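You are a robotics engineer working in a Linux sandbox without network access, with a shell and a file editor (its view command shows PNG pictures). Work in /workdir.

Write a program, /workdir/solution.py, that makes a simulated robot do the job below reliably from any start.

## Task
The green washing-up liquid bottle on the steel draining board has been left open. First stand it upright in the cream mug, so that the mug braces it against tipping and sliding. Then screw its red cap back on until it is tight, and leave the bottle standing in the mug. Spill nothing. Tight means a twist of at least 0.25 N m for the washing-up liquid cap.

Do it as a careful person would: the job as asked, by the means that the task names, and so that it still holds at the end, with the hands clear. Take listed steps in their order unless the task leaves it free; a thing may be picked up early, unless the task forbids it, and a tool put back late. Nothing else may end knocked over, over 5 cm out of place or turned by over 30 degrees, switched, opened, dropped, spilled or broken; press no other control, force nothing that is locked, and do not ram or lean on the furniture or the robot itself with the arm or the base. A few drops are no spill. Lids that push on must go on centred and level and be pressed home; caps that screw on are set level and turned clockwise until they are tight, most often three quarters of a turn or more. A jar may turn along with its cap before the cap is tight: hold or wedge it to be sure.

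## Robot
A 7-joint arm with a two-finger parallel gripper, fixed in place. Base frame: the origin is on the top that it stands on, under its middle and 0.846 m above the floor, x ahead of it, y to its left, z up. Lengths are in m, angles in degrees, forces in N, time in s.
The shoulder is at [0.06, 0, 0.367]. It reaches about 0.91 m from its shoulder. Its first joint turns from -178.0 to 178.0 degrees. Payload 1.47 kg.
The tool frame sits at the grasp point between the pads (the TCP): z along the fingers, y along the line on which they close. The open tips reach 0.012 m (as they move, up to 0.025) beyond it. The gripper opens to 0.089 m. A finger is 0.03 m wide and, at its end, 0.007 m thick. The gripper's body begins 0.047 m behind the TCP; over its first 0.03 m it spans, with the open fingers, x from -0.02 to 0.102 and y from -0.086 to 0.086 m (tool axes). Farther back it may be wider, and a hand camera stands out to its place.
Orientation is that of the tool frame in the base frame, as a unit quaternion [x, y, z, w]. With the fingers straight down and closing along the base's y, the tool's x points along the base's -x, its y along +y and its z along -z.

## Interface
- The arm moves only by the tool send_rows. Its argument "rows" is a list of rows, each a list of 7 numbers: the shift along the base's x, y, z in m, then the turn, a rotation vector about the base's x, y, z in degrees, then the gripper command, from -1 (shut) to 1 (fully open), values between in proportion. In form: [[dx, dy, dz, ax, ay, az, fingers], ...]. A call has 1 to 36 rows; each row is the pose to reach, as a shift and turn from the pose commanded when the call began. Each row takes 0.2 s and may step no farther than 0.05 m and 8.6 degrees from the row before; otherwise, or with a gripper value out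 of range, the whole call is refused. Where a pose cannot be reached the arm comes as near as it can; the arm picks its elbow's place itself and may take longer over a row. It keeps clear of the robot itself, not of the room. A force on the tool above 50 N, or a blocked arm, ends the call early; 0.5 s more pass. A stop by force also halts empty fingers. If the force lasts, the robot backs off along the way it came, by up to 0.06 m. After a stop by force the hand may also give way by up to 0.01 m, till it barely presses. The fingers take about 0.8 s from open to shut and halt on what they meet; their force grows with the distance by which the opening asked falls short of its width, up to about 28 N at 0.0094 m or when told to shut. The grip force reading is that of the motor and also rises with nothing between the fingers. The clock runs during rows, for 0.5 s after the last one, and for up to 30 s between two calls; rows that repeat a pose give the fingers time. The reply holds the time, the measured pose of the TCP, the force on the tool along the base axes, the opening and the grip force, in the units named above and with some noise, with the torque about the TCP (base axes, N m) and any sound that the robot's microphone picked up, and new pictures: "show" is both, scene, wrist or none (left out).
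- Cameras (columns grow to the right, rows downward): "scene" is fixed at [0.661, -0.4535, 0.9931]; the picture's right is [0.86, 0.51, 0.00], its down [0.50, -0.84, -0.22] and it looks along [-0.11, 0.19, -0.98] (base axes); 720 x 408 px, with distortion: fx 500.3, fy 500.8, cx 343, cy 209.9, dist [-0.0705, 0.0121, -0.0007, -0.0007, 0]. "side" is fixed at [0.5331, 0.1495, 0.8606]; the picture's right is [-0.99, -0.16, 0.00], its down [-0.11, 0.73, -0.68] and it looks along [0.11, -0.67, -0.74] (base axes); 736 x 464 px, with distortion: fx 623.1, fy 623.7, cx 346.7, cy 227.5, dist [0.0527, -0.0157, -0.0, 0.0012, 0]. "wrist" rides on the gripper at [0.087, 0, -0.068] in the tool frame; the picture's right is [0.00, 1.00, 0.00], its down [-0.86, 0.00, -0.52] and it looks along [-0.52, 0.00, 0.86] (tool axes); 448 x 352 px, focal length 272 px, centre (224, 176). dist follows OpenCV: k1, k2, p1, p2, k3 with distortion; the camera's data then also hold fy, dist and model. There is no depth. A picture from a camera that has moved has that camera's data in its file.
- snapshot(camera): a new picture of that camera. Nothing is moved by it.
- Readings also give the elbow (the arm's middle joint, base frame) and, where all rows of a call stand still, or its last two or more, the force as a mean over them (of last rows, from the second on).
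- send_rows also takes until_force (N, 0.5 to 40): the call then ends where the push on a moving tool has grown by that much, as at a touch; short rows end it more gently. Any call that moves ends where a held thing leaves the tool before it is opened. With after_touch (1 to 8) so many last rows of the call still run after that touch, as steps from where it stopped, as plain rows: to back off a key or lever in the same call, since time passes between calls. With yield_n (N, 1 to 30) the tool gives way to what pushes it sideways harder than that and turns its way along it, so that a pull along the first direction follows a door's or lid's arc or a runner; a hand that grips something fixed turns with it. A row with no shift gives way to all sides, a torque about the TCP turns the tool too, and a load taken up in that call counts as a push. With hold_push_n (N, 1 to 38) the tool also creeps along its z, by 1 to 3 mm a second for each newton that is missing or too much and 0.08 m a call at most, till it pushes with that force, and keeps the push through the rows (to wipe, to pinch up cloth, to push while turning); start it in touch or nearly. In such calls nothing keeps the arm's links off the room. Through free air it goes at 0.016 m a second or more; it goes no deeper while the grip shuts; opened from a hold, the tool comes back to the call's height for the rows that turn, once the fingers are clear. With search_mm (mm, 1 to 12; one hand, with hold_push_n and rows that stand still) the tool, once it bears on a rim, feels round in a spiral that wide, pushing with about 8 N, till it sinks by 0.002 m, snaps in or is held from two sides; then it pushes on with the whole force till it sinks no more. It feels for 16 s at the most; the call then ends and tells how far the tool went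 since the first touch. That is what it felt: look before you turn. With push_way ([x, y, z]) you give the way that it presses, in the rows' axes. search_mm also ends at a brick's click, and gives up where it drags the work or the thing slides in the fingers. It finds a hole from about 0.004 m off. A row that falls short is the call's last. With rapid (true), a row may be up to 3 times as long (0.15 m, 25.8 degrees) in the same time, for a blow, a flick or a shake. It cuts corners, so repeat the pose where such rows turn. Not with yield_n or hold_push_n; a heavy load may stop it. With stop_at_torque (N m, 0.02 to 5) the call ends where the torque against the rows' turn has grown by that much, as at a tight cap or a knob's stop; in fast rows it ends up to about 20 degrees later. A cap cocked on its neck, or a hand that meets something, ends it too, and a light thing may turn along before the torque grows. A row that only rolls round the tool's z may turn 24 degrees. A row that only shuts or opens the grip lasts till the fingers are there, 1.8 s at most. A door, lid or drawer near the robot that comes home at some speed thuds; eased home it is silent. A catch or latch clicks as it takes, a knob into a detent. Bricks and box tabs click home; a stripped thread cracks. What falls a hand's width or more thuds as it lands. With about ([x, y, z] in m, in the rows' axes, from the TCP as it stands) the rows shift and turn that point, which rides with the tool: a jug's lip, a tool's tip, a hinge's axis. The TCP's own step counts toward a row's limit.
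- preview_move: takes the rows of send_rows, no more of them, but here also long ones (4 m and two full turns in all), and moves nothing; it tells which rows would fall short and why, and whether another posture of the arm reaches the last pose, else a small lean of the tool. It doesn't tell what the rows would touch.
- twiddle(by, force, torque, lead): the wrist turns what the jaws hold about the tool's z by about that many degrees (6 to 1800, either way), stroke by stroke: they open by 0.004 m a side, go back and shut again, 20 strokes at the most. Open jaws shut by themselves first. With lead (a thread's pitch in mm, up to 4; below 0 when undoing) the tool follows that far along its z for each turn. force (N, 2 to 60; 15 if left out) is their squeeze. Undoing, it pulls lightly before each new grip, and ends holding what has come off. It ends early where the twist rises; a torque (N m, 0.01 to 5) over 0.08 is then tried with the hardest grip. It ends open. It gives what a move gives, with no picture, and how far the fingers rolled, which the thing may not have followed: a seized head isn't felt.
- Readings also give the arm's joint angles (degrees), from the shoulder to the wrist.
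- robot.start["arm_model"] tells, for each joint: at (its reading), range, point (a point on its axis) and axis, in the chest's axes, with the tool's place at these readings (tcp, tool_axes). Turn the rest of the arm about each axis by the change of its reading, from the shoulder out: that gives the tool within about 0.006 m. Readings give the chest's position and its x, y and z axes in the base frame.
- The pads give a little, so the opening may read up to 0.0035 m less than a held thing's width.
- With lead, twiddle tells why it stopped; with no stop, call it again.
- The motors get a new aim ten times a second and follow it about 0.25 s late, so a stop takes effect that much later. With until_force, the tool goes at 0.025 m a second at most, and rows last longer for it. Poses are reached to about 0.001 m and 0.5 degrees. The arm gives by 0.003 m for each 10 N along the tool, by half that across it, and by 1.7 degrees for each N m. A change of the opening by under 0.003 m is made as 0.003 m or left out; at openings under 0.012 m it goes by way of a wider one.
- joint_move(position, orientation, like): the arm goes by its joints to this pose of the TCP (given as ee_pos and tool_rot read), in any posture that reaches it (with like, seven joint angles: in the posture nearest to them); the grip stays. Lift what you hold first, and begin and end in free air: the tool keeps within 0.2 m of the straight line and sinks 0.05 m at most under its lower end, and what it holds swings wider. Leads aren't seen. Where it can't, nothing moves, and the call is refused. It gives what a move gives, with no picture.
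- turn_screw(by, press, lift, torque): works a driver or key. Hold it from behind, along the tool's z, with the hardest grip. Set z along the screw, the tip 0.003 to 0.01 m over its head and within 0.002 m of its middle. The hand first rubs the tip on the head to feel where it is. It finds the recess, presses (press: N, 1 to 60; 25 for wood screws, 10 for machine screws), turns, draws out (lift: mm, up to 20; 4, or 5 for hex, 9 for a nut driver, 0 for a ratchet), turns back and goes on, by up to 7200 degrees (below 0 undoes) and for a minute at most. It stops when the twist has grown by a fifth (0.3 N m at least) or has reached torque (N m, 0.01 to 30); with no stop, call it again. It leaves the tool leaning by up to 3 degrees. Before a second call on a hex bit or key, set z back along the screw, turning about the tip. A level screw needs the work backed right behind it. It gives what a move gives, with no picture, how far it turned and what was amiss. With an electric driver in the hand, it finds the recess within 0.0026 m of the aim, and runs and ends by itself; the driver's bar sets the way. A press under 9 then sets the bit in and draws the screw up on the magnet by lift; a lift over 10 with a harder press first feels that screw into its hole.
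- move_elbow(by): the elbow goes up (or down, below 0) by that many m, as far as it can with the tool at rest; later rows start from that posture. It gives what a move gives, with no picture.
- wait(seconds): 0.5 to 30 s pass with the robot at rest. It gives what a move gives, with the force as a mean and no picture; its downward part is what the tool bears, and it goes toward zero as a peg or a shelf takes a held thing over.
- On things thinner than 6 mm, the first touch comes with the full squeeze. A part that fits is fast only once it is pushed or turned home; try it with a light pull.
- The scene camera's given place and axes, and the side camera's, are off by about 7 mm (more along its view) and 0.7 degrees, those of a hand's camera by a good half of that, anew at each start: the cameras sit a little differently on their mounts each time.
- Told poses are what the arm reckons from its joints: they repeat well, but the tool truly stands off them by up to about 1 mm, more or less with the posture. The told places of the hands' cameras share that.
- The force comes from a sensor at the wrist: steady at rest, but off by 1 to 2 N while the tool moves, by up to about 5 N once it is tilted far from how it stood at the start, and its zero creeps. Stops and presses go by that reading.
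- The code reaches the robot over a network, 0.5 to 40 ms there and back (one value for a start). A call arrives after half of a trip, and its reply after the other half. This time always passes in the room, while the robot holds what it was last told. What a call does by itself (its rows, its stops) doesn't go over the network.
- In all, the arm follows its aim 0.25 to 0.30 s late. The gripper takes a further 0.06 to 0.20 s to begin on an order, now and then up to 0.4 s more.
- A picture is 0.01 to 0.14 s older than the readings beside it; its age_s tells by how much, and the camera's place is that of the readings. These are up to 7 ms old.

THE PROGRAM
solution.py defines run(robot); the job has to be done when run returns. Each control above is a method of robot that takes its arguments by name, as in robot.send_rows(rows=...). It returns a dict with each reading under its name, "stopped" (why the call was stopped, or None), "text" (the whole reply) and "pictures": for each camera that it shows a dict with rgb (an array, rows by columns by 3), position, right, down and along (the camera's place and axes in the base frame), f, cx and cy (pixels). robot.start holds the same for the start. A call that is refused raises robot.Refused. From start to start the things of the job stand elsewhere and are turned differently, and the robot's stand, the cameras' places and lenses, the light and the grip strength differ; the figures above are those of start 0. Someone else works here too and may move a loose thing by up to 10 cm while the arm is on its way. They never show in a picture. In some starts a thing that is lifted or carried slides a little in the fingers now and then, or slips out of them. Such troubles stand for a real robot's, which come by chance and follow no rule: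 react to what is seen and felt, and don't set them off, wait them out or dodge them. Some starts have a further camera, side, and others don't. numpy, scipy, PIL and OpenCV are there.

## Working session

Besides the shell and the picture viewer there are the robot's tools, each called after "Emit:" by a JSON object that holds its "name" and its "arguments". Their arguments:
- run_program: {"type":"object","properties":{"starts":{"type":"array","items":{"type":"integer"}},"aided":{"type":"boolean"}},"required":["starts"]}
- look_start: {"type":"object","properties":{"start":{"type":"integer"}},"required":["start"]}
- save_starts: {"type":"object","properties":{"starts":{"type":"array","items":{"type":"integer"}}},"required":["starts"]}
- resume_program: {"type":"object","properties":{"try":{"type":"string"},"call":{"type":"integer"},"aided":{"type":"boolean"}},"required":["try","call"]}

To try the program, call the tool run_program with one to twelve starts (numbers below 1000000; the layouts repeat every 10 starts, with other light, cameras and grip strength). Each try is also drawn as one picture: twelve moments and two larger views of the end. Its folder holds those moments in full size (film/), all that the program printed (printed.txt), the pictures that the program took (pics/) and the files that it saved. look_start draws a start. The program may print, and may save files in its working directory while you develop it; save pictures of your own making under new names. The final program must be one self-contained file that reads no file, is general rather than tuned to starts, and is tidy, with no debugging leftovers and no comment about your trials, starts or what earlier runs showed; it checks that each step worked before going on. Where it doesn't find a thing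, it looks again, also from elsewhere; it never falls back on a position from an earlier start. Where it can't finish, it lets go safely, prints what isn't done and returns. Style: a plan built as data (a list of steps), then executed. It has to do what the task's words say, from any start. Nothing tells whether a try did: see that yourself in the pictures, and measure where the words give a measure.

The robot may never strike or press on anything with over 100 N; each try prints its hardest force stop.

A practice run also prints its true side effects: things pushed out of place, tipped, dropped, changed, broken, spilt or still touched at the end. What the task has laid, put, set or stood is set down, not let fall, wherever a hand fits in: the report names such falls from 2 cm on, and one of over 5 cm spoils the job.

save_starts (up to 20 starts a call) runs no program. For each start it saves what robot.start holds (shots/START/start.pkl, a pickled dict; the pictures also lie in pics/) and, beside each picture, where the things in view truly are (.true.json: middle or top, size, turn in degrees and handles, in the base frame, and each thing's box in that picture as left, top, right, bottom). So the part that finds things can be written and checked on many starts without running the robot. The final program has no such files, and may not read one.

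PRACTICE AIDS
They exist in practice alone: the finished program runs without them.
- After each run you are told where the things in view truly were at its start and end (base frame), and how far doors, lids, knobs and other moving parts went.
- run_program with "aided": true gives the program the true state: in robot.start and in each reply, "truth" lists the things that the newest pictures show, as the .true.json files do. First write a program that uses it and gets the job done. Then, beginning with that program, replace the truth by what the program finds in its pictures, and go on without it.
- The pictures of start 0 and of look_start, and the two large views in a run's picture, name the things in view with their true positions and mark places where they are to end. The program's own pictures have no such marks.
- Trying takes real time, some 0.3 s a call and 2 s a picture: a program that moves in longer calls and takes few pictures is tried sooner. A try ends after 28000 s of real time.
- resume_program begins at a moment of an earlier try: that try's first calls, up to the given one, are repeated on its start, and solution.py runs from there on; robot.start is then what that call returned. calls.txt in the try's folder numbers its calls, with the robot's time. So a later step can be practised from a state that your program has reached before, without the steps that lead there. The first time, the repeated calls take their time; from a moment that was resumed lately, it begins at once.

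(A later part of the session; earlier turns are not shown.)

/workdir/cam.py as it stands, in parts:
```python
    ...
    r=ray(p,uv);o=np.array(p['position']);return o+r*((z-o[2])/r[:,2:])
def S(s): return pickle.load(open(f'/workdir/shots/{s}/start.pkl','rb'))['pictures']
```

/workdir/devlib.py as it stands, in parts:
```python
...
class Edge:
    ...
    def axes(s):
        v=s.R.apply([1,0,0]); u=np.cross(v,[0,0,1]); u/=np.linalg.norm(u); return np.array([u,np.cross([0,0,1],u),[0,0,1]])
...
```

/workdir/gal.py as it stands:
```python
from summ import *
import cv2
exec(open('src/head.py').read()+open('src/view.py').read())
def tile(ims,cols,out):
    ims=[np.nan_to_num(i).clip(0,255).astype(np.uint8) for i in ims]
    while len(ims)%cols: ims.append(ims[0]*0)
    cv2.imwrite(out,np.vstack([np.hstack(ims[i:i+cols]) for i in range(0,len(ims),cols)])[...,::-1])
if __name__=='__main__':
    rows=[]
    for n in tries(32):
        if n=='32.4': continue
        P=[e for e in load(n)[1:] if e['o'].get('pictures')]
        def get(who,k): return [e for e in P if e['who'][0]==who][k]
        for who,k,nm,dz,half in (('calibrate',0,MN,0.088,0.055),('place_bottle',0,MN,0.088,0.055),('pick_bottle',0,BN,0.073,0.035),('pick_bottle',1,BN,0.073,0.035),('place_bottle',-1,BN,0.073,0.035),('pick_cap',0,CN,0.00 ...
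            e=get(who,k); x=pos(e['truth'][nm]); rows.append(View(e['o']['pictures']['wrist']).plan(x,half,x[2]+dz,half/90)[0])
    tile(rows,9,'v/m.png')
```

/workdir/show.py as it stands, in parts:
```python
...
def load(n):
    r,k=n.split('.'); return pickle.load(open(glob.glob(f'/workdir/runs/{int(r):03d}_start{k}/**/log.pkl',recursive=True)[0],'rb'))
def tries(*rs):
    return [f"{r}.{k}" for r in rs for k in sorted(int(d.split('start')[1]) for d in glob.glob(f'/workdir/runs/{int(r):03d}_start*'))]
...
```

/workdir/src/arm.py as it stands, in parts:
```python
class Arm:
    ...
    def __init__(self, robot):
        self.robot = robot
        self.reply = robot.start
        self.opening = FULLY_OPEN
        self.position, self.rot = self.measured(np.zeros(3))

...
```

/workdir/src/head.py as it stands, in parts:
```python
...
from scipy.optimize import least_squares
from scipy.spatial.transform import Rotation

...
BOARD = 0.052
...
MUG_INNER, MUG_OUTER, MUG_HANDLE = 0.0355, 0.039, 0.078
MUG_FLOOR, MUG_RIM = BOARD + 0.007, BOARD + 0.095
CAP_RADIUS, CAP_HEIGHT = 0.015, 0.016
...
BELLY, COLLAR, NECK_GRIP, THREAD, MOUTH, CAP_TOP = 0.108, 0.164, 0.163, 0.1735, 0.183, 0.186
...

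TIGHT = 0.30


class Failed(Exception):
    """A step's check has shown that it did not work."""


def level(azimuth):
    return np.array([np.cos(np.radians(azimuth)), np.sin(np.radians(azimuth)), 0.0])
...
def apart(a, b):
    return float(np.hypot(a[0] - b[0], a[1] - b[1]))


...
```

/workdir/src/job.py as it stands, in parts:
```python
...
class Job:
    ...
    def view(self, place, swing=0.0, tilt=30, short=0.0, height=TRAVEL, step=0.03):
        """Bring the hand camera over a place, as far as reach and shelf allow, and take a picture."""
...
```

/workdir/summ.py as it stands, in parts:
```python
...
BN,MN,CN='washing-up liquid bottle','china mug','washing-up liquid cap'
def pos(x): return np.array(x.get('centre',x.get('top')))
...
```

View /workdir/v/a.png

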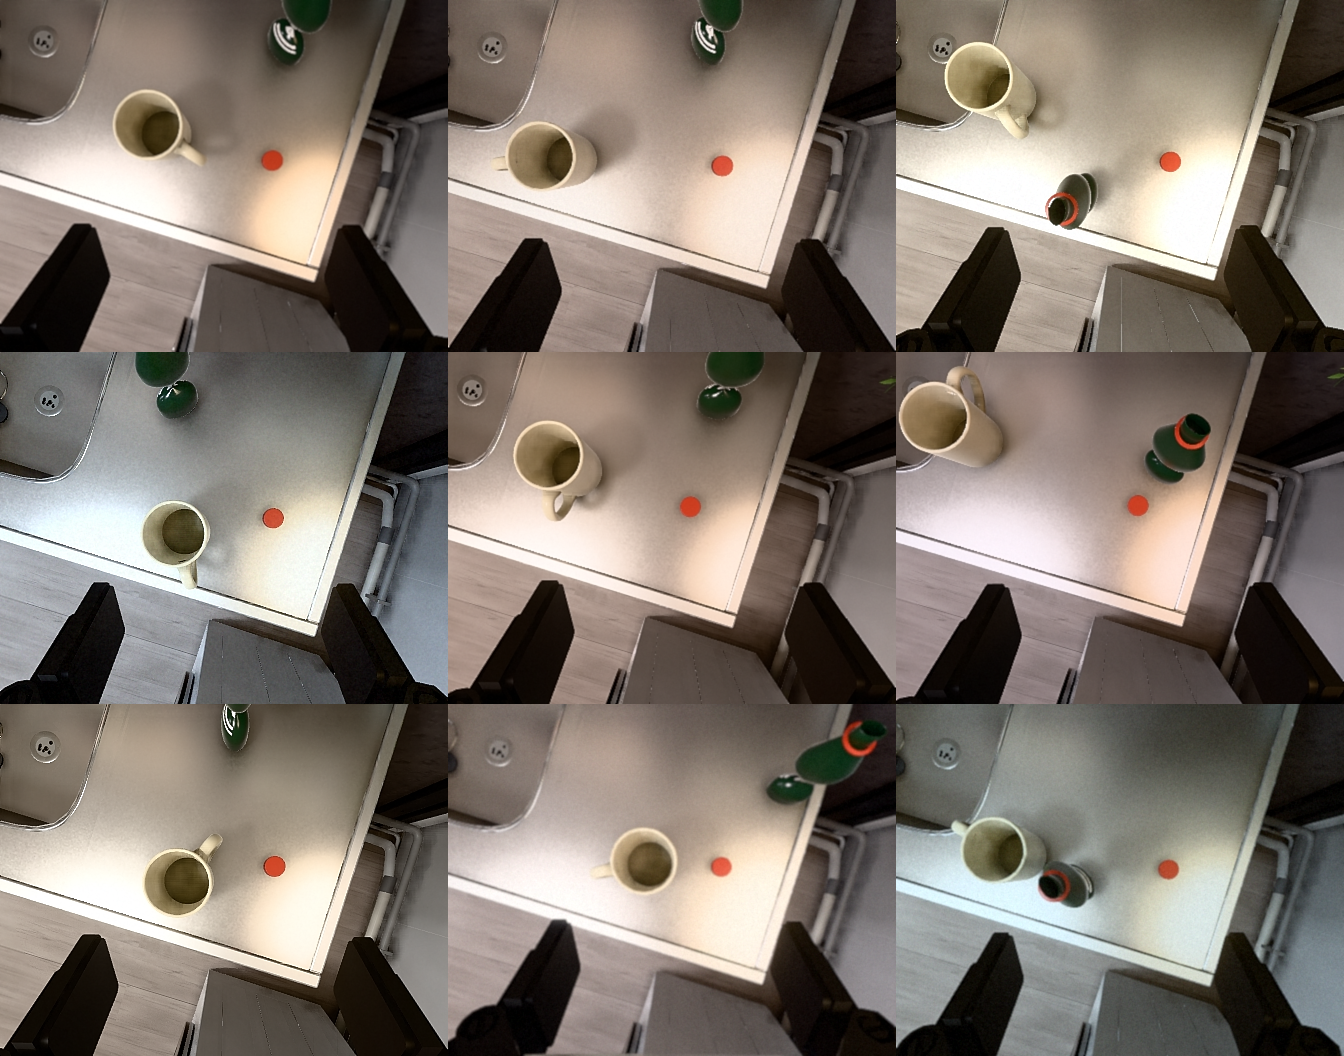

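View /workdir/v/m.png

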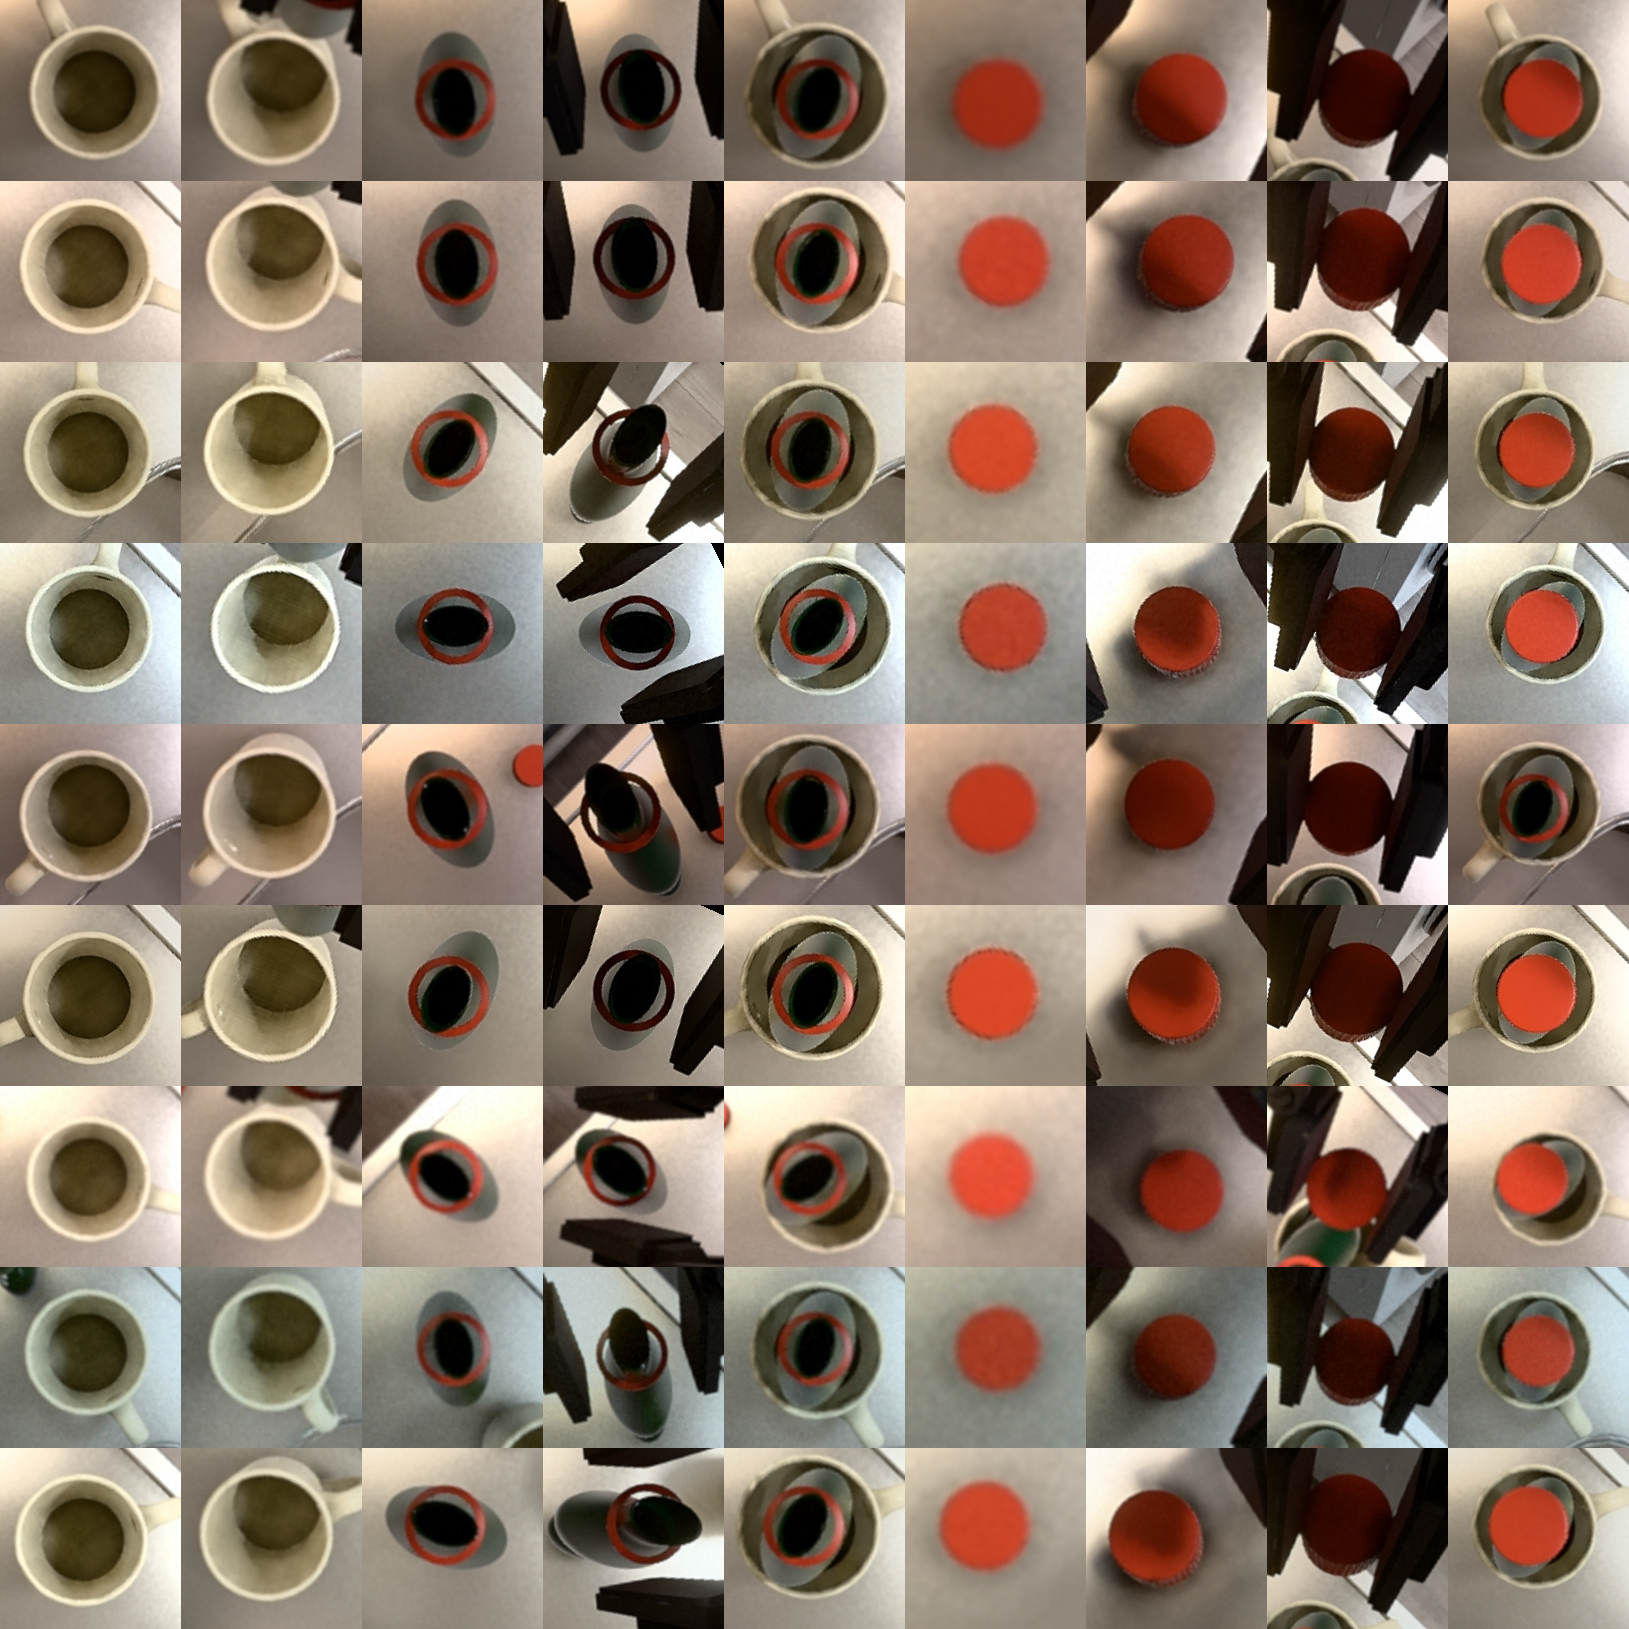

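```bash
cd /workdir && cat > src/view.py <<'E'
class View:
    """A picture together with its camera's geometry."""

    def __init__(self, picture, mount=np.zeros(6)):
        """The mount is the camera's error in its own axes: a shift (m) and a turn (radians)."""
        told = np.array([picture["right"], picture["down"], picture["along"]], float)
        self.picture = picture
        self.position = np.array(picture["position"], float) + mount[:3] @ told
        self.axes = Rotation.from_rotvec(mount[3:]).as_matrix() @ told

    def colours(self, x, y, z):
        """Colours of the points with these coordinates; NaN for those outside the picture."""
        picture = self.picture
        local = (np.stack(np.broadcast_arrays(x, y, z), -1) - self.position) @ self.axes.T
        depth = np.maximum(local[..., 2], 1e-3)
        a, b = local[..., 0] / depth, local[..., 1] / depth
        k1, k2, p1, p2, k3 = picture.get("dist", (0, 0, 0, 0, 0))
        r2 = np.minimum(a * a + b * b, 1.5)
        radial = 1 + r2 * (k1 + r2 * (k2 + r2 * k3))
        u = (a * radial + 2 * p1 * a * b + p2 * (r2 + 2 * a * a)) * picture["f"]
        v = (b * radial + 2 * p2 * a * b + p1 * (r2 + 2 * b * b)) * picture.get("fy", picture["f"])
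        pixels = [v + picture["cy"], u + picture["cx"]]
        channels = np.moveaxis(np.asarray(picture["rgb"], np.float32), -1, 0)
        return np.stack([ndimage.map_coordinates(channel, pixels, order=1, cval=np.nan)
                         for channel in channels], -1)

    def plan(self, middle, half, z):
        """The picture laid out in millimetre cells on the level plane at z."""
        offsets = MM * np.arange(-round(half / MM), round(half / MM) + 1)
        return self.colours(middle[0] + offsets[:, None], middle[1] + offsets[None, :], z)

    def spokes(self, middle, radii, z):
        """Colours along rays that run out from a point of the level plane at z."""
        return self.colours(middle[0] + SPOKES[:, :1] * radii, middle[1] + SPOKES[:, 1:] * radii, z)


def redness(colours):
    """From 0 to 1 for the red of the cap and the collar, in light or in shade."""
    red, green, blue = np.moveaxis(np.nan_to_num(colours), -1, 0)
    return np.clip((red - green - np.abs(green - blue)) / (red + 30) / 0.35, 0, 1)


def edge_field(colours, blur):
    """Edges as complex numbers: length up to 1 for their clarity, angle twice their normal's."""
    slope = (ndimage.gaussian_filter(colours, (blur, blur, 0), order=(1, 0, 0))
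             + 1j * ndimage.gaussian_filter(colours, (blur, blur, 0), order=(0, 1, 0)))
    field = np.nan_to_num((slope ** 2).mean(-1))
    return field / (np.abs(field) + 4.0)


def band(inner, outer, turns=0):
    """Kernel that averages over a ring; with 2 turns it matches edges that run round the ring."""
    x, y = MM * np.mgrid[-45:46, -45:46]
    ring = (np.hypot(x, y) >= inner) & (np.hypot(x, y) <= outer)
    return ring * np.exp(-1j * turns * np.arctan2(y, x)) / ring.sum()


def best_match(image, kernel, middle):
    """Place and score of the kernel's best match in a plan around the middle."""
    scores = fftconvolve(image, kernel, "same").real
    cell = np.unravel_index(scores.argmax(), scores.shape)
    return middle + MM * (np.array(cell) - len(scores) // 2), scores.max()


def fit_circle(view, middle, radius, z, strength):
    """Fit a circle to the strongest edge on each spoke; returns it and the share of spokes on it."""
    terms = np.column_stack([SPOKES, np.ones(len(SPOKES))])
    for span in (4 * MM, 2 * MM, 2 * MM):
        radii = radius + np.arange(-span - 4 * MM, span + 4 * MM, SPOKE_PITCH)
        edges = np.nan_to_num(strength(view.spokes(middle, radii, z))) * (np.abs(radii - radius) < span)
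        found, clarity = radii[edges.argmax(1)] - radius, edges.max(1)
        weight = np.minimum(1, clarity / (0.5 * np.percentile(clarity, 75) + 1e-9)) ** 2
        fit = least_squares(lambda change: weight * (terms @ change - found) / MM, np.zeros(3),
                            loss="cauchy", f_scale=0.3, x_scale=MM)
        middle, radius = middle + fit.x[:2], radius + fit.x[2]
    support = np.mean((np.abs(terms @ fit.x - found) < 0.7 * MM) & (weight > 0.2))
    return Circle(middle, radius, z, view), support


def outward_slope(values):
    return ndimage.gaussian_filter1d(values, 0.4 * MM / SPOKE_PITCH, axis=1, order=1)


def red_outline(colours):
    colours = np.nan_to_num(colours)
    return -outward_slope(np.maximum(0, colours[..., 0] - 1.3 * colours[..., 1]))


def rim_outline(colours):
    edges = np.sqrt(np.linalg.norm(outward_slope(colours), axis=-1))
    half_wall = round((MUG_OUTER - MUG_INNER) / 2 / SPOKE_PITCH)
    return np.roll(edges, half_wall, 1) + np.roll(edges, -half_wall, 1)


E
python3 - <<'E'
import re
p='/workdir/src/head.py'; s=open(p).read()
s=s.replace("from scipy.spatial","from scipy.signal import fftconvolve\nfrom scipy.spatial")
s=s.replace("TIGHT = 0.30\n","""TIGHT = 0.30

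MM = 0.001
SPOKES = np.array([(np.cos(angle), np.sin(angle)) for angle in np.radians(range(0, 360, 4))])
SPOKE_PITCH = 0.1 * MM

Circle = namedtuple("Circle", "middle radius z view")
""")
open(p,'w').write(s)
E
cat > t1.py <<'E'
from gal import *
import json,time
MID=np.array([0.70,-0.32]); H=0.3
def second(image,kernel,middle,true):
    sc=fftconvolve(image,kernel,'same').real; n=len(sc)//2
    X,Y=np.mgrid[-n:n+1,-n:n+1]*MM; d=np.hypot(X+middle[0]-true[0],Y+middle[1]-true[1])
    a=np.where(d<0.03,sc,-9); return '%.2f/%.2f e%2.0f'%(a.max(),sc[d>0.035].max(),d.flat[a.argmax()]*1000)
KM=(band(MUG_INNER-.8*MM,MUG_INNER+.8*MM,2)+band(MUG_OUTER-.8*MM,MUG_OUTER+.8*MM,2))/2
KC=band(0,.013)-band(.018,.022)
KB=band(.0125,.0155)-band(0,.008)-band(.019,.023)
def test(v,T):
    return ' | '.join([second(edge_field(v.plan(MID,H,MUG_RIM),1.0),KM,MID,T[MN]),second(redness(v.plan(MID,H,BOARD+CAP_HEIGHT)),KC,MID,T[CN]),second(redness(v.plan(MID,H,BOARD+COLLAR)),KB,MID,T[BN])])
if __name__=='__main__':
  TT={k:{n:pos(x) for e in load(f'32.{k}')[3::-1] for n,x in e['truth'].items() if n in(MN,CN,BN)} for k in range(10)}
  for s in range(20):
    P=pickle.load(open(f'shots/{s}/start.pkl','rb'))['pictures']
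    print(s,'scene',test(View(P['scene']),TT[s%10]),'   side '+test(View(P['side']),TT[s%10]) if 'side' in P else '')
  for k in range(10):
    P=[e for e in load(f'32.{k}')[1:] if e['o'].get('pictures')]
    print(k,'wrist',test(View(P[0]['o']['pictures']['wrist']),TT[k]),'   ',test(View(P[1]['o']['pictures']['wrist']),TT[k]),'   ',test(View(P[4]['o']['pictures']['wrist']),TT[k]))
E
time python3 t1.py
```

```text
0 scene 0.93/0.40 e 8 | 0.96/0.19 e 8 | 0.72/0.02 e 5    side 0.92/0.42 e 5 | 0.75/0.33 e 8 | 0.58/0.03 e 4
1 scene 0.89/0.52 e11 | 0.85/0.24 e15 | 0.62/0.04 e11    side 0.93/0.37 e 8 | 0.72/0.32 e11 | 0.55/0.07 e 8
2 scene 0.91/0.40 e 3 | 0.90/0.21 e 3 | 0.51/0.03 e 1    side 0.87/0.48 e 4 | 0.79/0.18 e 3 | 0.26/0.05 e 6
3 scene 0.93/0.31 e 4 | 0.97/0.22 e 4 | 0.67/0.04 e 5    side 0.97/0.41 e 7 | 0.76/0.36 e 8 | 0.59/0.03 e 7
4 scene 0.91/0.43 e11 | 0.97/0.22 e 9 | 0.71/0.07 e11    side 0.83/0.42 e17 | 0.68/0.21 e22 | 0.21/0.57 e30
5 scene 0.91/0.32 e 5 | 0.99/0.20 e 4 | 0.56/0.01 e 5    side 0.90/0.42 e10 | 0.68/0.17 e14 | 0.38/0.08 e19
6 scene 0.93/0.28 e11 | 0.99/0.20 e12 | 0.67/0.06 e 9    side 0.90/0.37 e 1 | 0.71/0.30 e 3 | 0.64/0.03 e 6
7 scene 0.90/0.40 e 5 | 0.84/0.23 e 4 | 0.69/0.02 e 1    side 0.94/0.34 e 2 | 0.71/0.28 e 2 | 0.56/0.05 e 5
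8 scene 0.93/0.30 e14 | 1.00/0.24 e11 | 0.62/0.06 e13    side 0.91/0.38 e 2 | 0.62/0.33 e 2 | 0.56/0.17 e 5
9 scene 0.91/0.30 e 4 | 0.97/0.23 e 4 | 0.76/0.03 e 5    side 0.96/0.42 e 1 | 0.73/0.32 e 1 | 0.62/0.01 e 4
10 scene 0.94/0.44 e 5 | 0.89/0.24 e 2 | 0.76/0.00 e 5    side 0.88/0.39 e12 | 0.67/0.16 e14 | 0.36/0.06 e20
11 scene 0.91/0.42 e16 | 0.99/0.19 e16 | 0.48/0.09 e13    side 0.91/0.38 e 3 | 0.66/0.34 e 2 | 0.61/0.03 e 3
12 scene 0.92/0.35 e14 | 1.00/0.26 e15 | 0.51/0.10 e13    side 0.95/0.40 e 9 | 0.68/0.50 e 9 | 0.54/0.05 e 6
13 scene 0.90/0.34 e 8 | 0.92/0.17 e 7 | 0.57/0.03 e 7    side 0.93/0.37 e 9 | 0.81/0.34 e 7 | 0.60/0.09 e11
14 scene 0.93/0.46 e 7 | 1.00/0.19 e 7 | 0.68/0.04 e 5    side 0.90/0.45 e 2 | 0.71/0.11 e 4 | 0.46/0.09 e 7
15 scene 0.87/0.43 e 3 | 0.83/0.22 e 3 | 0.56/0.03 e 3    side 0.93/0.46 e10 | 0.60/0.41 e11 | 0.53/0.05 e 9
16 scene 0.89/0.29 e10 | 0.96/0.19 e 8 | 0.60/0.03 e 6    side 0.88/0.46 e 5 | 0.87/0.50 e 7 | 0.58/0.10 e 6
17 scene 0.91/0.43 e11 | 0.98/0.22 e11 | 0.56/0.07 e10    side 0.96/0.43 e 9 | 0.68/0.25 e10 | 0.57/0.23 e 8
18 scene 0.94/0.30 e10 | 0.98/0.25 e13 | 0.73/0.06 e 9    side 0.92/0.41 e21 | 0.54/0.59 e14 | 0.53/0.11 e24
19 scene 0.88/0.34 e 9 | 0.99/0.23 e12 | 0.63/0.10 e10    side 0.92/0.33 e12 | 0.71/0.48 e13 | 0.49/0.14 e13
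0 wrist 0.94/0.39 e 8 | 0.96/0.20 e 5 | 0.00/0.02 e23     0.91/0.31 e 4 | 0.99/0.10 e 6 | 0.00/0.09 e11     0.25/0.42 e10 | 0.91/0.25 e 5 | 0.90/0.04 e 4
1 wrist 0.91/0.35 e 4 | 0.95/0.18 e 4 | 0.00/0.01 e28     0.88/0.36 e 3 | 0.93/0.15 e 1 | 0.00/0.12 e 6     0.14/0.42 e27 | 0.89/0.22 e 7 | 0.80/0.05 e 4
2 wrist 0.96/0.35 e 4 | 1.00/0.30 e 1 | 0.64/0.04 e 2     0.95/0.35 e 2 | 0.00/0.04 e19 | 0.01/0.02 e23     0.47/0.36 e 5 | 1.00/0.24 e 1 | 0.53/0.08 e 1
3 wrist 0.95/0.32 e 3 | 1.00/0.19 e 4 | 0.00/0.04 e28     0.93/0.28 e 3 | 0.99/0.23 e 4 | 0.12/0.09 e 6     0.25/0.33 e 1 | 0.95/0.24 e 6 | 0.77/0.10 e 3
4 wrist 0.93/0.38 e 2 | 0.91/0.16 e 4 | 0.01/0.01 e29     0.92/0.27 e 3 | 0.90/0.12 e 2 | 0.00/0.01 e30     0.37/0.34 e 2 | 0.88/0.25 e 2 | 0.87/0.05 e 4
5 wrist 0.88/0.41 e 1 | 0.86/0.31 e 1 | 0.57/0.03 e 4     0.91/0.37 e 3 | 0.04/0.17 e26 | 0.00/0.03 e17     0.00/0.40 e21 | 0.82/0.35 e 2 | 0.81/0.04 e 3
6 wrist 0.92/0.32 e 2 | 1.00/0.05 e 1 | 0.00/0.04 e28     0.86/0.30 e 3 | 0.99/0.06 e 1 | 0.00/0.07 e24     0.05/0.30 e30 | 0.95/0.27 e 2 | 0.81/0.08 e 2
7 wrist 0.87/0.34 e 5 | 0.99/0.42 e 2 | 0.58/0.04 e 6     0.81/0.28 e 2 | 0.97/0.14 e 6 | 0.00/0.11 e15     0.28/0.42 e20 | 0.97/0.27 e 9 | 0.60/0.07 e 3
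8 wrist 0.86/0.33 e 8 | 0.98/0.29 e 4 | 0.49/0.06 e 4     0.88/0.32 e 4 | 0.91/0.26 e 7 | 0.31/0.12 e 1     0.81/0.41 e 7 | 0.89/0.21 e 6 | 0.50/0.11 e 4
9 wrist 0.92/0.36 e 4 | 1.00/0.33 e 5 | 0.67/0.04 e 5     0.91/0.27 e 6 | 0.99/0.05 e 7 | 0.00/0.08 e22     0.36/0.32 e 7 | 1.00/0.26 e 6 | 0.84/0.06 e 6
real	0m19.960s
user	0m16.608s
sys	0m3.426s
```

```bash
cd /workdir && cat > t2.py <<'E'
from gal import *
obs={}
for n in tries(32):
    L=load(n); O=[]
    for i,e in enumerate(L[1:],1):
        o=e['o']
        if not o.get('pictures'): continue
        who=e['who']; t=e['truth']; v=View(o['pictures']['wrist'])
        if 'view' not in who and not (who[0]=='pick_cap' and o['width']>0.04): continue
        def add(kind,x,r,z,f):
            near=(x[:2]-v.position[:2])/(v.position[2]-z)
            if np.linalg.norm(near)>0.45: return
            K={'M':None,'C':band(0,.014)-band(.016,.02),'T':band(0,.014)-band(.016,.02),'B':band(.0125,.0155)}[kind]
            m=x[:2] if K is None else best_match(redness(v.plan(x,.03,z)),K,x[:2])[0]
            if kind=='M': m=best_match(edge_field(v.plan(x,.06,z),1),(band(MUG_INNER-.8*MM,MUG_INNER+.8*MM,2)+band(MUG_OUTER-.8*MM,MUG_OUTER+.8*MM,2))/2,x[:2])[0]
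            c,s=fit_circle(v,m,r,z,f); O.append((kind,i,who[0],c.middle,c.radius,z,o['pictures']['wrist'],x[:2],s))
        if MN in t: add('M',pos(t[MN]),.03725,MUG_RIM,rim_outline)
        on=CN in t and BN in t and apart(pos(t[CN]),pos(t[BN]))<0.005
        if CN in t and pos(t[CN])[2]<0.065: add('C',pos(t[CN]),.015,.068,red_outline)
        if on and o['width']>.04: add('T',pos(t[CN]),.015,pos(t[CN])[2]+.008,red_outline)
        if BN in t and not on and t[BN]['tilt']==0 and o['width']>.025: add('B',pos(t[BN]),.015,t[BN]['foot_top_z'][0]+COLLAR,red_outline)
    obs[n]=O
pickle.dump(obs,open('v/obs.pkl','wb'))
names=list(obs); KI='MCTB'
def resid(o,m,g):
    kind,i,who,mid,r,z,p,x,s=o; v0=View(p); v=View(p,m); k=KI.index(kind)
    loc=v0.axes@(np.r_[mid,z]-v0.position); ray=loc@v.axes; z2=z+g[4+k]; sc=(z2-v.position[2])/ray[2]
    return np.r_[(v.position+sc*ray)[:2]-x,r*sc-g[k]]*1000
def res(p):
    g=p[:8]*MM; out=[g[4:]*1000/3]
    for j,n in enumerate(names):
        m=p[8+6*j:14+6*j]*MM; out.append(m/np.array([.003,.003,.004,.005,.005,.005]))
        out+= [resid(o,m,g)/[.5,.5,.08] for o in obs[n] if o[-1]>.6]
    return np.concatenate(out)
s=least_squares(res,np.r_[37.25,15,15,15,np.zeros(64)],loss='soft_l1',max_nfev=12)
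np.set_printoptions(precision=2,suppress=True,linewidth=200)
print(s.x[:8])
for j,n in enumerate(names):
    m=s.x[8+6*j:14+6*j]; print(n,m[:3],np.degrees(m[3:]/1000))
    if j<3:
      print('   '+'; '.join('%s%d %s %.2f'%(o[0],o[1],resid(o,m*MM,s.x[:8]*MM),o[-1]) for o in obs[n]))
for k in KI:
    R=np.array([np.r_[resid(o,s.x[8+6*j:14+6*j]*MM,s.x[:8]*MM),o[-1]] for j,n in enumerate(names) for o in obs[n] if o[0]==k]); print(k,len(R),R.std(0),np.abs(R).max(0),R[:,3].min())
E
time python3 t2.py
```

```text
[37.85 14.78 14.68 15.    0.8  -2.36  0.26  1.22]
32.0 [2.5  2.45 6.44] [ 0.07 -0.06  0.  ]
   M3 [ 0.65 -0.26 -0.16] 0.98; C3 [1.2  1.25 0.08] 0.92; M4 [ 0.26 -0.34 -0.14] 0.98; M6 [-0.   -0.26 -0.07] 0.99; C6 [0.52 1.62 0.34] 0.54; M7 [ 0.53  0.24 -0.21] 1.00; B8 [-0.69  0.55 -0.19] 1.00; M15 [ 0.5  -0.2  -0.11] 0.97; C15 [1.25 2.48 0.84] 0.64; M20 [ 0.01 -0.29  0.07] 0.94; B20 [-0.38 -0.26 -0.08] 0.88; C21 [ 0.41  0.18 -0.2 ] 1.00; C23 [-0.32  0.36 -0.18] 1.00; C24 [-0.63  0.05 -0.22] 1.00; M27 [ 0.17 -0.42  0.08] 0.97; B27 [-0.26 -0.27  0.08] 0.91; M37 [-0.04 -0.3   0.08] 0.93; T37 [-0.54  0.38 -0.07] 0.97; M47 [0.02 0.73 0.1 ] 0.93; T47 [-0.45  0.36 -0.06] 1.00; M57 [0.15 0.77 0.04] 0.96; T57 [-0.5  -0.25 -0.09] 0.99; M67 [ 0.51 -0.3   0.05] 0.80; T67 [ 0.41 -0.29 -0.05] 1.00; M68 [ 0.26 -0.15 -0.  ] 0.83; T68 [ 0.17 -0.07 -0.04] 1.00; M77 [ 0.09 -0.44  0.14] 0.92; T77 [-0.46 -0.28 -0.04] 1.00; M93 [-0.11  0.22  0.11] 0.69
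32.1 [ 0.32 -3.48  7.72] [-0.08  0.01  0.01]
   C3 [-0.23  0.62  0.11] 0.97; M4 [-0.05  0.21 -0.03] 1.00; M6 [-0.82 -0.76 -0.09] 1.00; M7 [-0.7  -1.19 -0.  ] 1.00; B8 [-0.   -0.18 -0.09] 1.00; M15 [-0.92 -0.55 -0.09] 1.00; M20 [-0.39 -0.25 -0.16] 0.89; B20 [ 0.24 -0.17 -0.09] 0.86; C21 [-0.3   0.55 -0.13] 1.00; C23 [ 0.54  0.5  -0.05] 1.00; C24 [ 0.11  0.11 -0.08] 1.00; M27 [-0.27 -0.11 -0.01] 0.94; B27 [0.27 0.   0.06] 0.83; M37 [-0.31  0.18 -0.03] 0.96; T37 [ 0.48  0.11 -0.03] 1.00; M47 [-0.23  0.33 -0.06] 0.94; T47 [ 0.7   0.47 -0.01] 1.00; M57 [-1.97 -0.99 -1.52] 0.68; T57 [ 0.71  0.59 -0.01] 1.00; M67 [-0.31  0.05 -0.05] 0.91; T67 [ 0.81 -0.19 -0.03] 1.00; M68 [-0.26  0.17 -0.06] 0.88; T68 [ 0.84 -0.13 -0.04] 1.00; M77 [-0.04  0.35 -0.06] 0.90; T77 [ 0.71 -0.13  0.04] 1.00; M91 [ 0.07 -0.24  0.22] 0.77
32.2 [-1.64 -0.37 -1.72] [ 0.    0.03 -0.01]
   C3 [ 1.19 -0.07  0.15] 1.00; B3 [-0.97  0.04 -0.21] 0.77; M4 [-0.64  0.35 -0.16] 1.00; M6 [-0.27 -0.11 -0.08] 0.99; M7 [-0.05 -0.9  -0.07] 0.97; C8 [ 0.62 -0.34  0.12] 0.76; B8 [-0.4   0.36 -0.14] 0.98; M15 [-0.18  0.04 -0.1 ] 0.99; M20 [-0.2  -0.59 -0.03] 0.77; B20 [ 0.01 -0.22 -0.07] 0.89; C21 [ 0.11  0.42 -0.05] 1.00; C23 [-0.57  0.18 -0.03] 1.00; C24 [-0.61  0.45 -0.05] 1.00; M27 [-0.28 -0.22 -0.02] 0.88; B27 [-0.12  0.11  0.03] 0.88; M37 [0.14 0.85 0.01] 0.82; T37 [-0.01  0.97 -0.04] 1.00; M47 [ 0.09 -0.46  0.08] 0.86; T47 [ 0.55  0.31 -0.05] 1.00; M57 [-0.33 -0.67  0.  ] 0.80; T57 [ 0.36 -0.52 -0.07] 1.00; M67 [-0.11 -0.33  0.  ] 0.90; T67 [ 0.36  0.65 -0.06] 1.00; M68 [ 0.01 -0.19 -0.01] 0.87; T68 [ 0.47  0.77 -0.07] 1.00; M77 [ 0.02 -0.54  0.04] 0.93; T77 [-0.2   0.2  -0.05] 0.89; M93 [ 0.8  -0.35  0.27] 0.71
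32.3 [ 0.42 -2.88 -5.18] [-0.08 -0.04  0.02]
32.4 [-2.67 -1.62  2.48] [-0.03  0.04  0.01]
32.5 [-2.74 -1.35  4.55] [-0.04 -0.02 -0.01]
32.6 [-0.82 -0.31  5.41] [0.02 0.01 0.01]
32.7 [ -1.93   1.76 -13.32] [-0.05 -0.02  0.03]
32.8 [ -0.78  -2.75 -11.96] [-0.05  0.01  0.01]
32.9 [-4.72 -2.98  5.08] [ 0.02  0.06 -0.04]
M 134 [0.68 0.59 0.45 0.11] [4.34 2.95 4.53 1.  ] 0.4666666666666667
C 66 [0.9  0.94 0.37 0.16] [2.6  2.55 1.32 1.  ] 0.5222222222222223
T 51 [0.91 1.15 0.07 0.04] [5.4  5.45 0.17 1.  ] 0.8111111111111111
B 43 [0.42 0.41 0.12 0.09] [0.97 1.32 0.4  1.  ] 0.6444444444444445
real	0m10.294s
user	0m11.030s
sys	0m0.252s
```

```bash
cd /workdir && sed -i "s/loss='soft_l1',max_nfev=12/loss='soft_l1',max_nfev=80,x_scale='jac'/; s/if j<3:/if j<0:/" t2.py && cat >> t2.py <<'E'
for j,n in enumerate(names):
    m=s.x[8+6*j:14+6*j]
    print(n,'; '.join('%s%d %s %s %.2f'%(o[0],o[1],o[2][:5],resid(o,m*MM,s.x[:8]*MM),o[-1]) for o in obs[n] if np.abs(resid(o,m*MM,s.x[:8]*MM)).max()>1.1))
E
time python3 t2.py
```

```text
[37.85 14.79 14.55 14.88  0.28 -3.07  0.9   1.9 ]
32.0 [1.62 1.38 6.72] [ 0.33 -0.3   0.25]
32.1 [ 0.7  -2.39  7.98] [-0.36  0.11  0.12]
32.2 [-1.09 -0.59 -1.35] [ 0.05  0.18 -0.25]
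32.3 [-0.47 -2.54 -4.73] [-0.14 -0.25  0.19]
32.4 [-3.54 -0.75  2.91] [-0.16 -0.16  0.39]
32.5 [-4.61 -0.81  4.97] [-0.17 -0.48 -0.34]
32.6 [-0.9  -1.09  5.76] [ 0.22 -0.01  0.26]
32.7 [ -3.04   3.25 -12.19] [-0.4  -0.29  0.52]
32.8 [-0.64 -2.83 -9.76] [-0.05  0.04  0.01]
32.9 [-4.7  -4.19  5.37] [ 0.29  0.09 -0.84]
M 134 [0.65 0.52 0.41 0.11] [4.44 2.29 4.29 1.  ] 0.4666666666666667
C 66 [0.48 0.48 0.38 0.16] [1.33 1.97 1.33 1.  ] 0.5222222222222223
T 51 [0.78 1.09 0.05 0.04] [4.85 5.07 0.13 1.  ] 0.8111111111111111
B 43 [0.35 0.37 0.13 0.09] [0.9  1.48 0.45 1.  ] 0.6444444444444445
32.0 C15 place [0.54 1.11 0.88] 0.64
32.1 M7 calib [-0.61 -1.28  0.05] 1.00; M57 screw [-1.84 -0.98 -1.48] 0.68
32.2 
32.3 C4 calib [1.33 1.97 1.33] 0.52
32.4 
32.5 
32.6 M7 calib [ 0.36  1.47 -0.05] 0.96
32.7 M57 screw [ 4.3  -1.02  0.31] 0.52; T67 screw [4.85 5.07 0.06] 1.00; M77 screw [-1.16 -1.64 -0.68] 0.57; M87 screw [-4.44 -2.29  4.29] 0.47; T97 screw [-1.42 -4.66  0.13] 0.99; T107 screw [ 0.84 -2.54  0.09] 1.00
32.8 B3 surve [-0.04 -1.48 -0.45] 0.64; M4 calib [-1.36  1.1   0.  ] 1.00; M7 calib [-0.14 -1.63 -0.06] 0.99
32.9 C8 pick_ [ 1.15 -0.27  0.27] 0.94
real	0m14.250s
user	0m15.799s
sys	0m0.172s
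```

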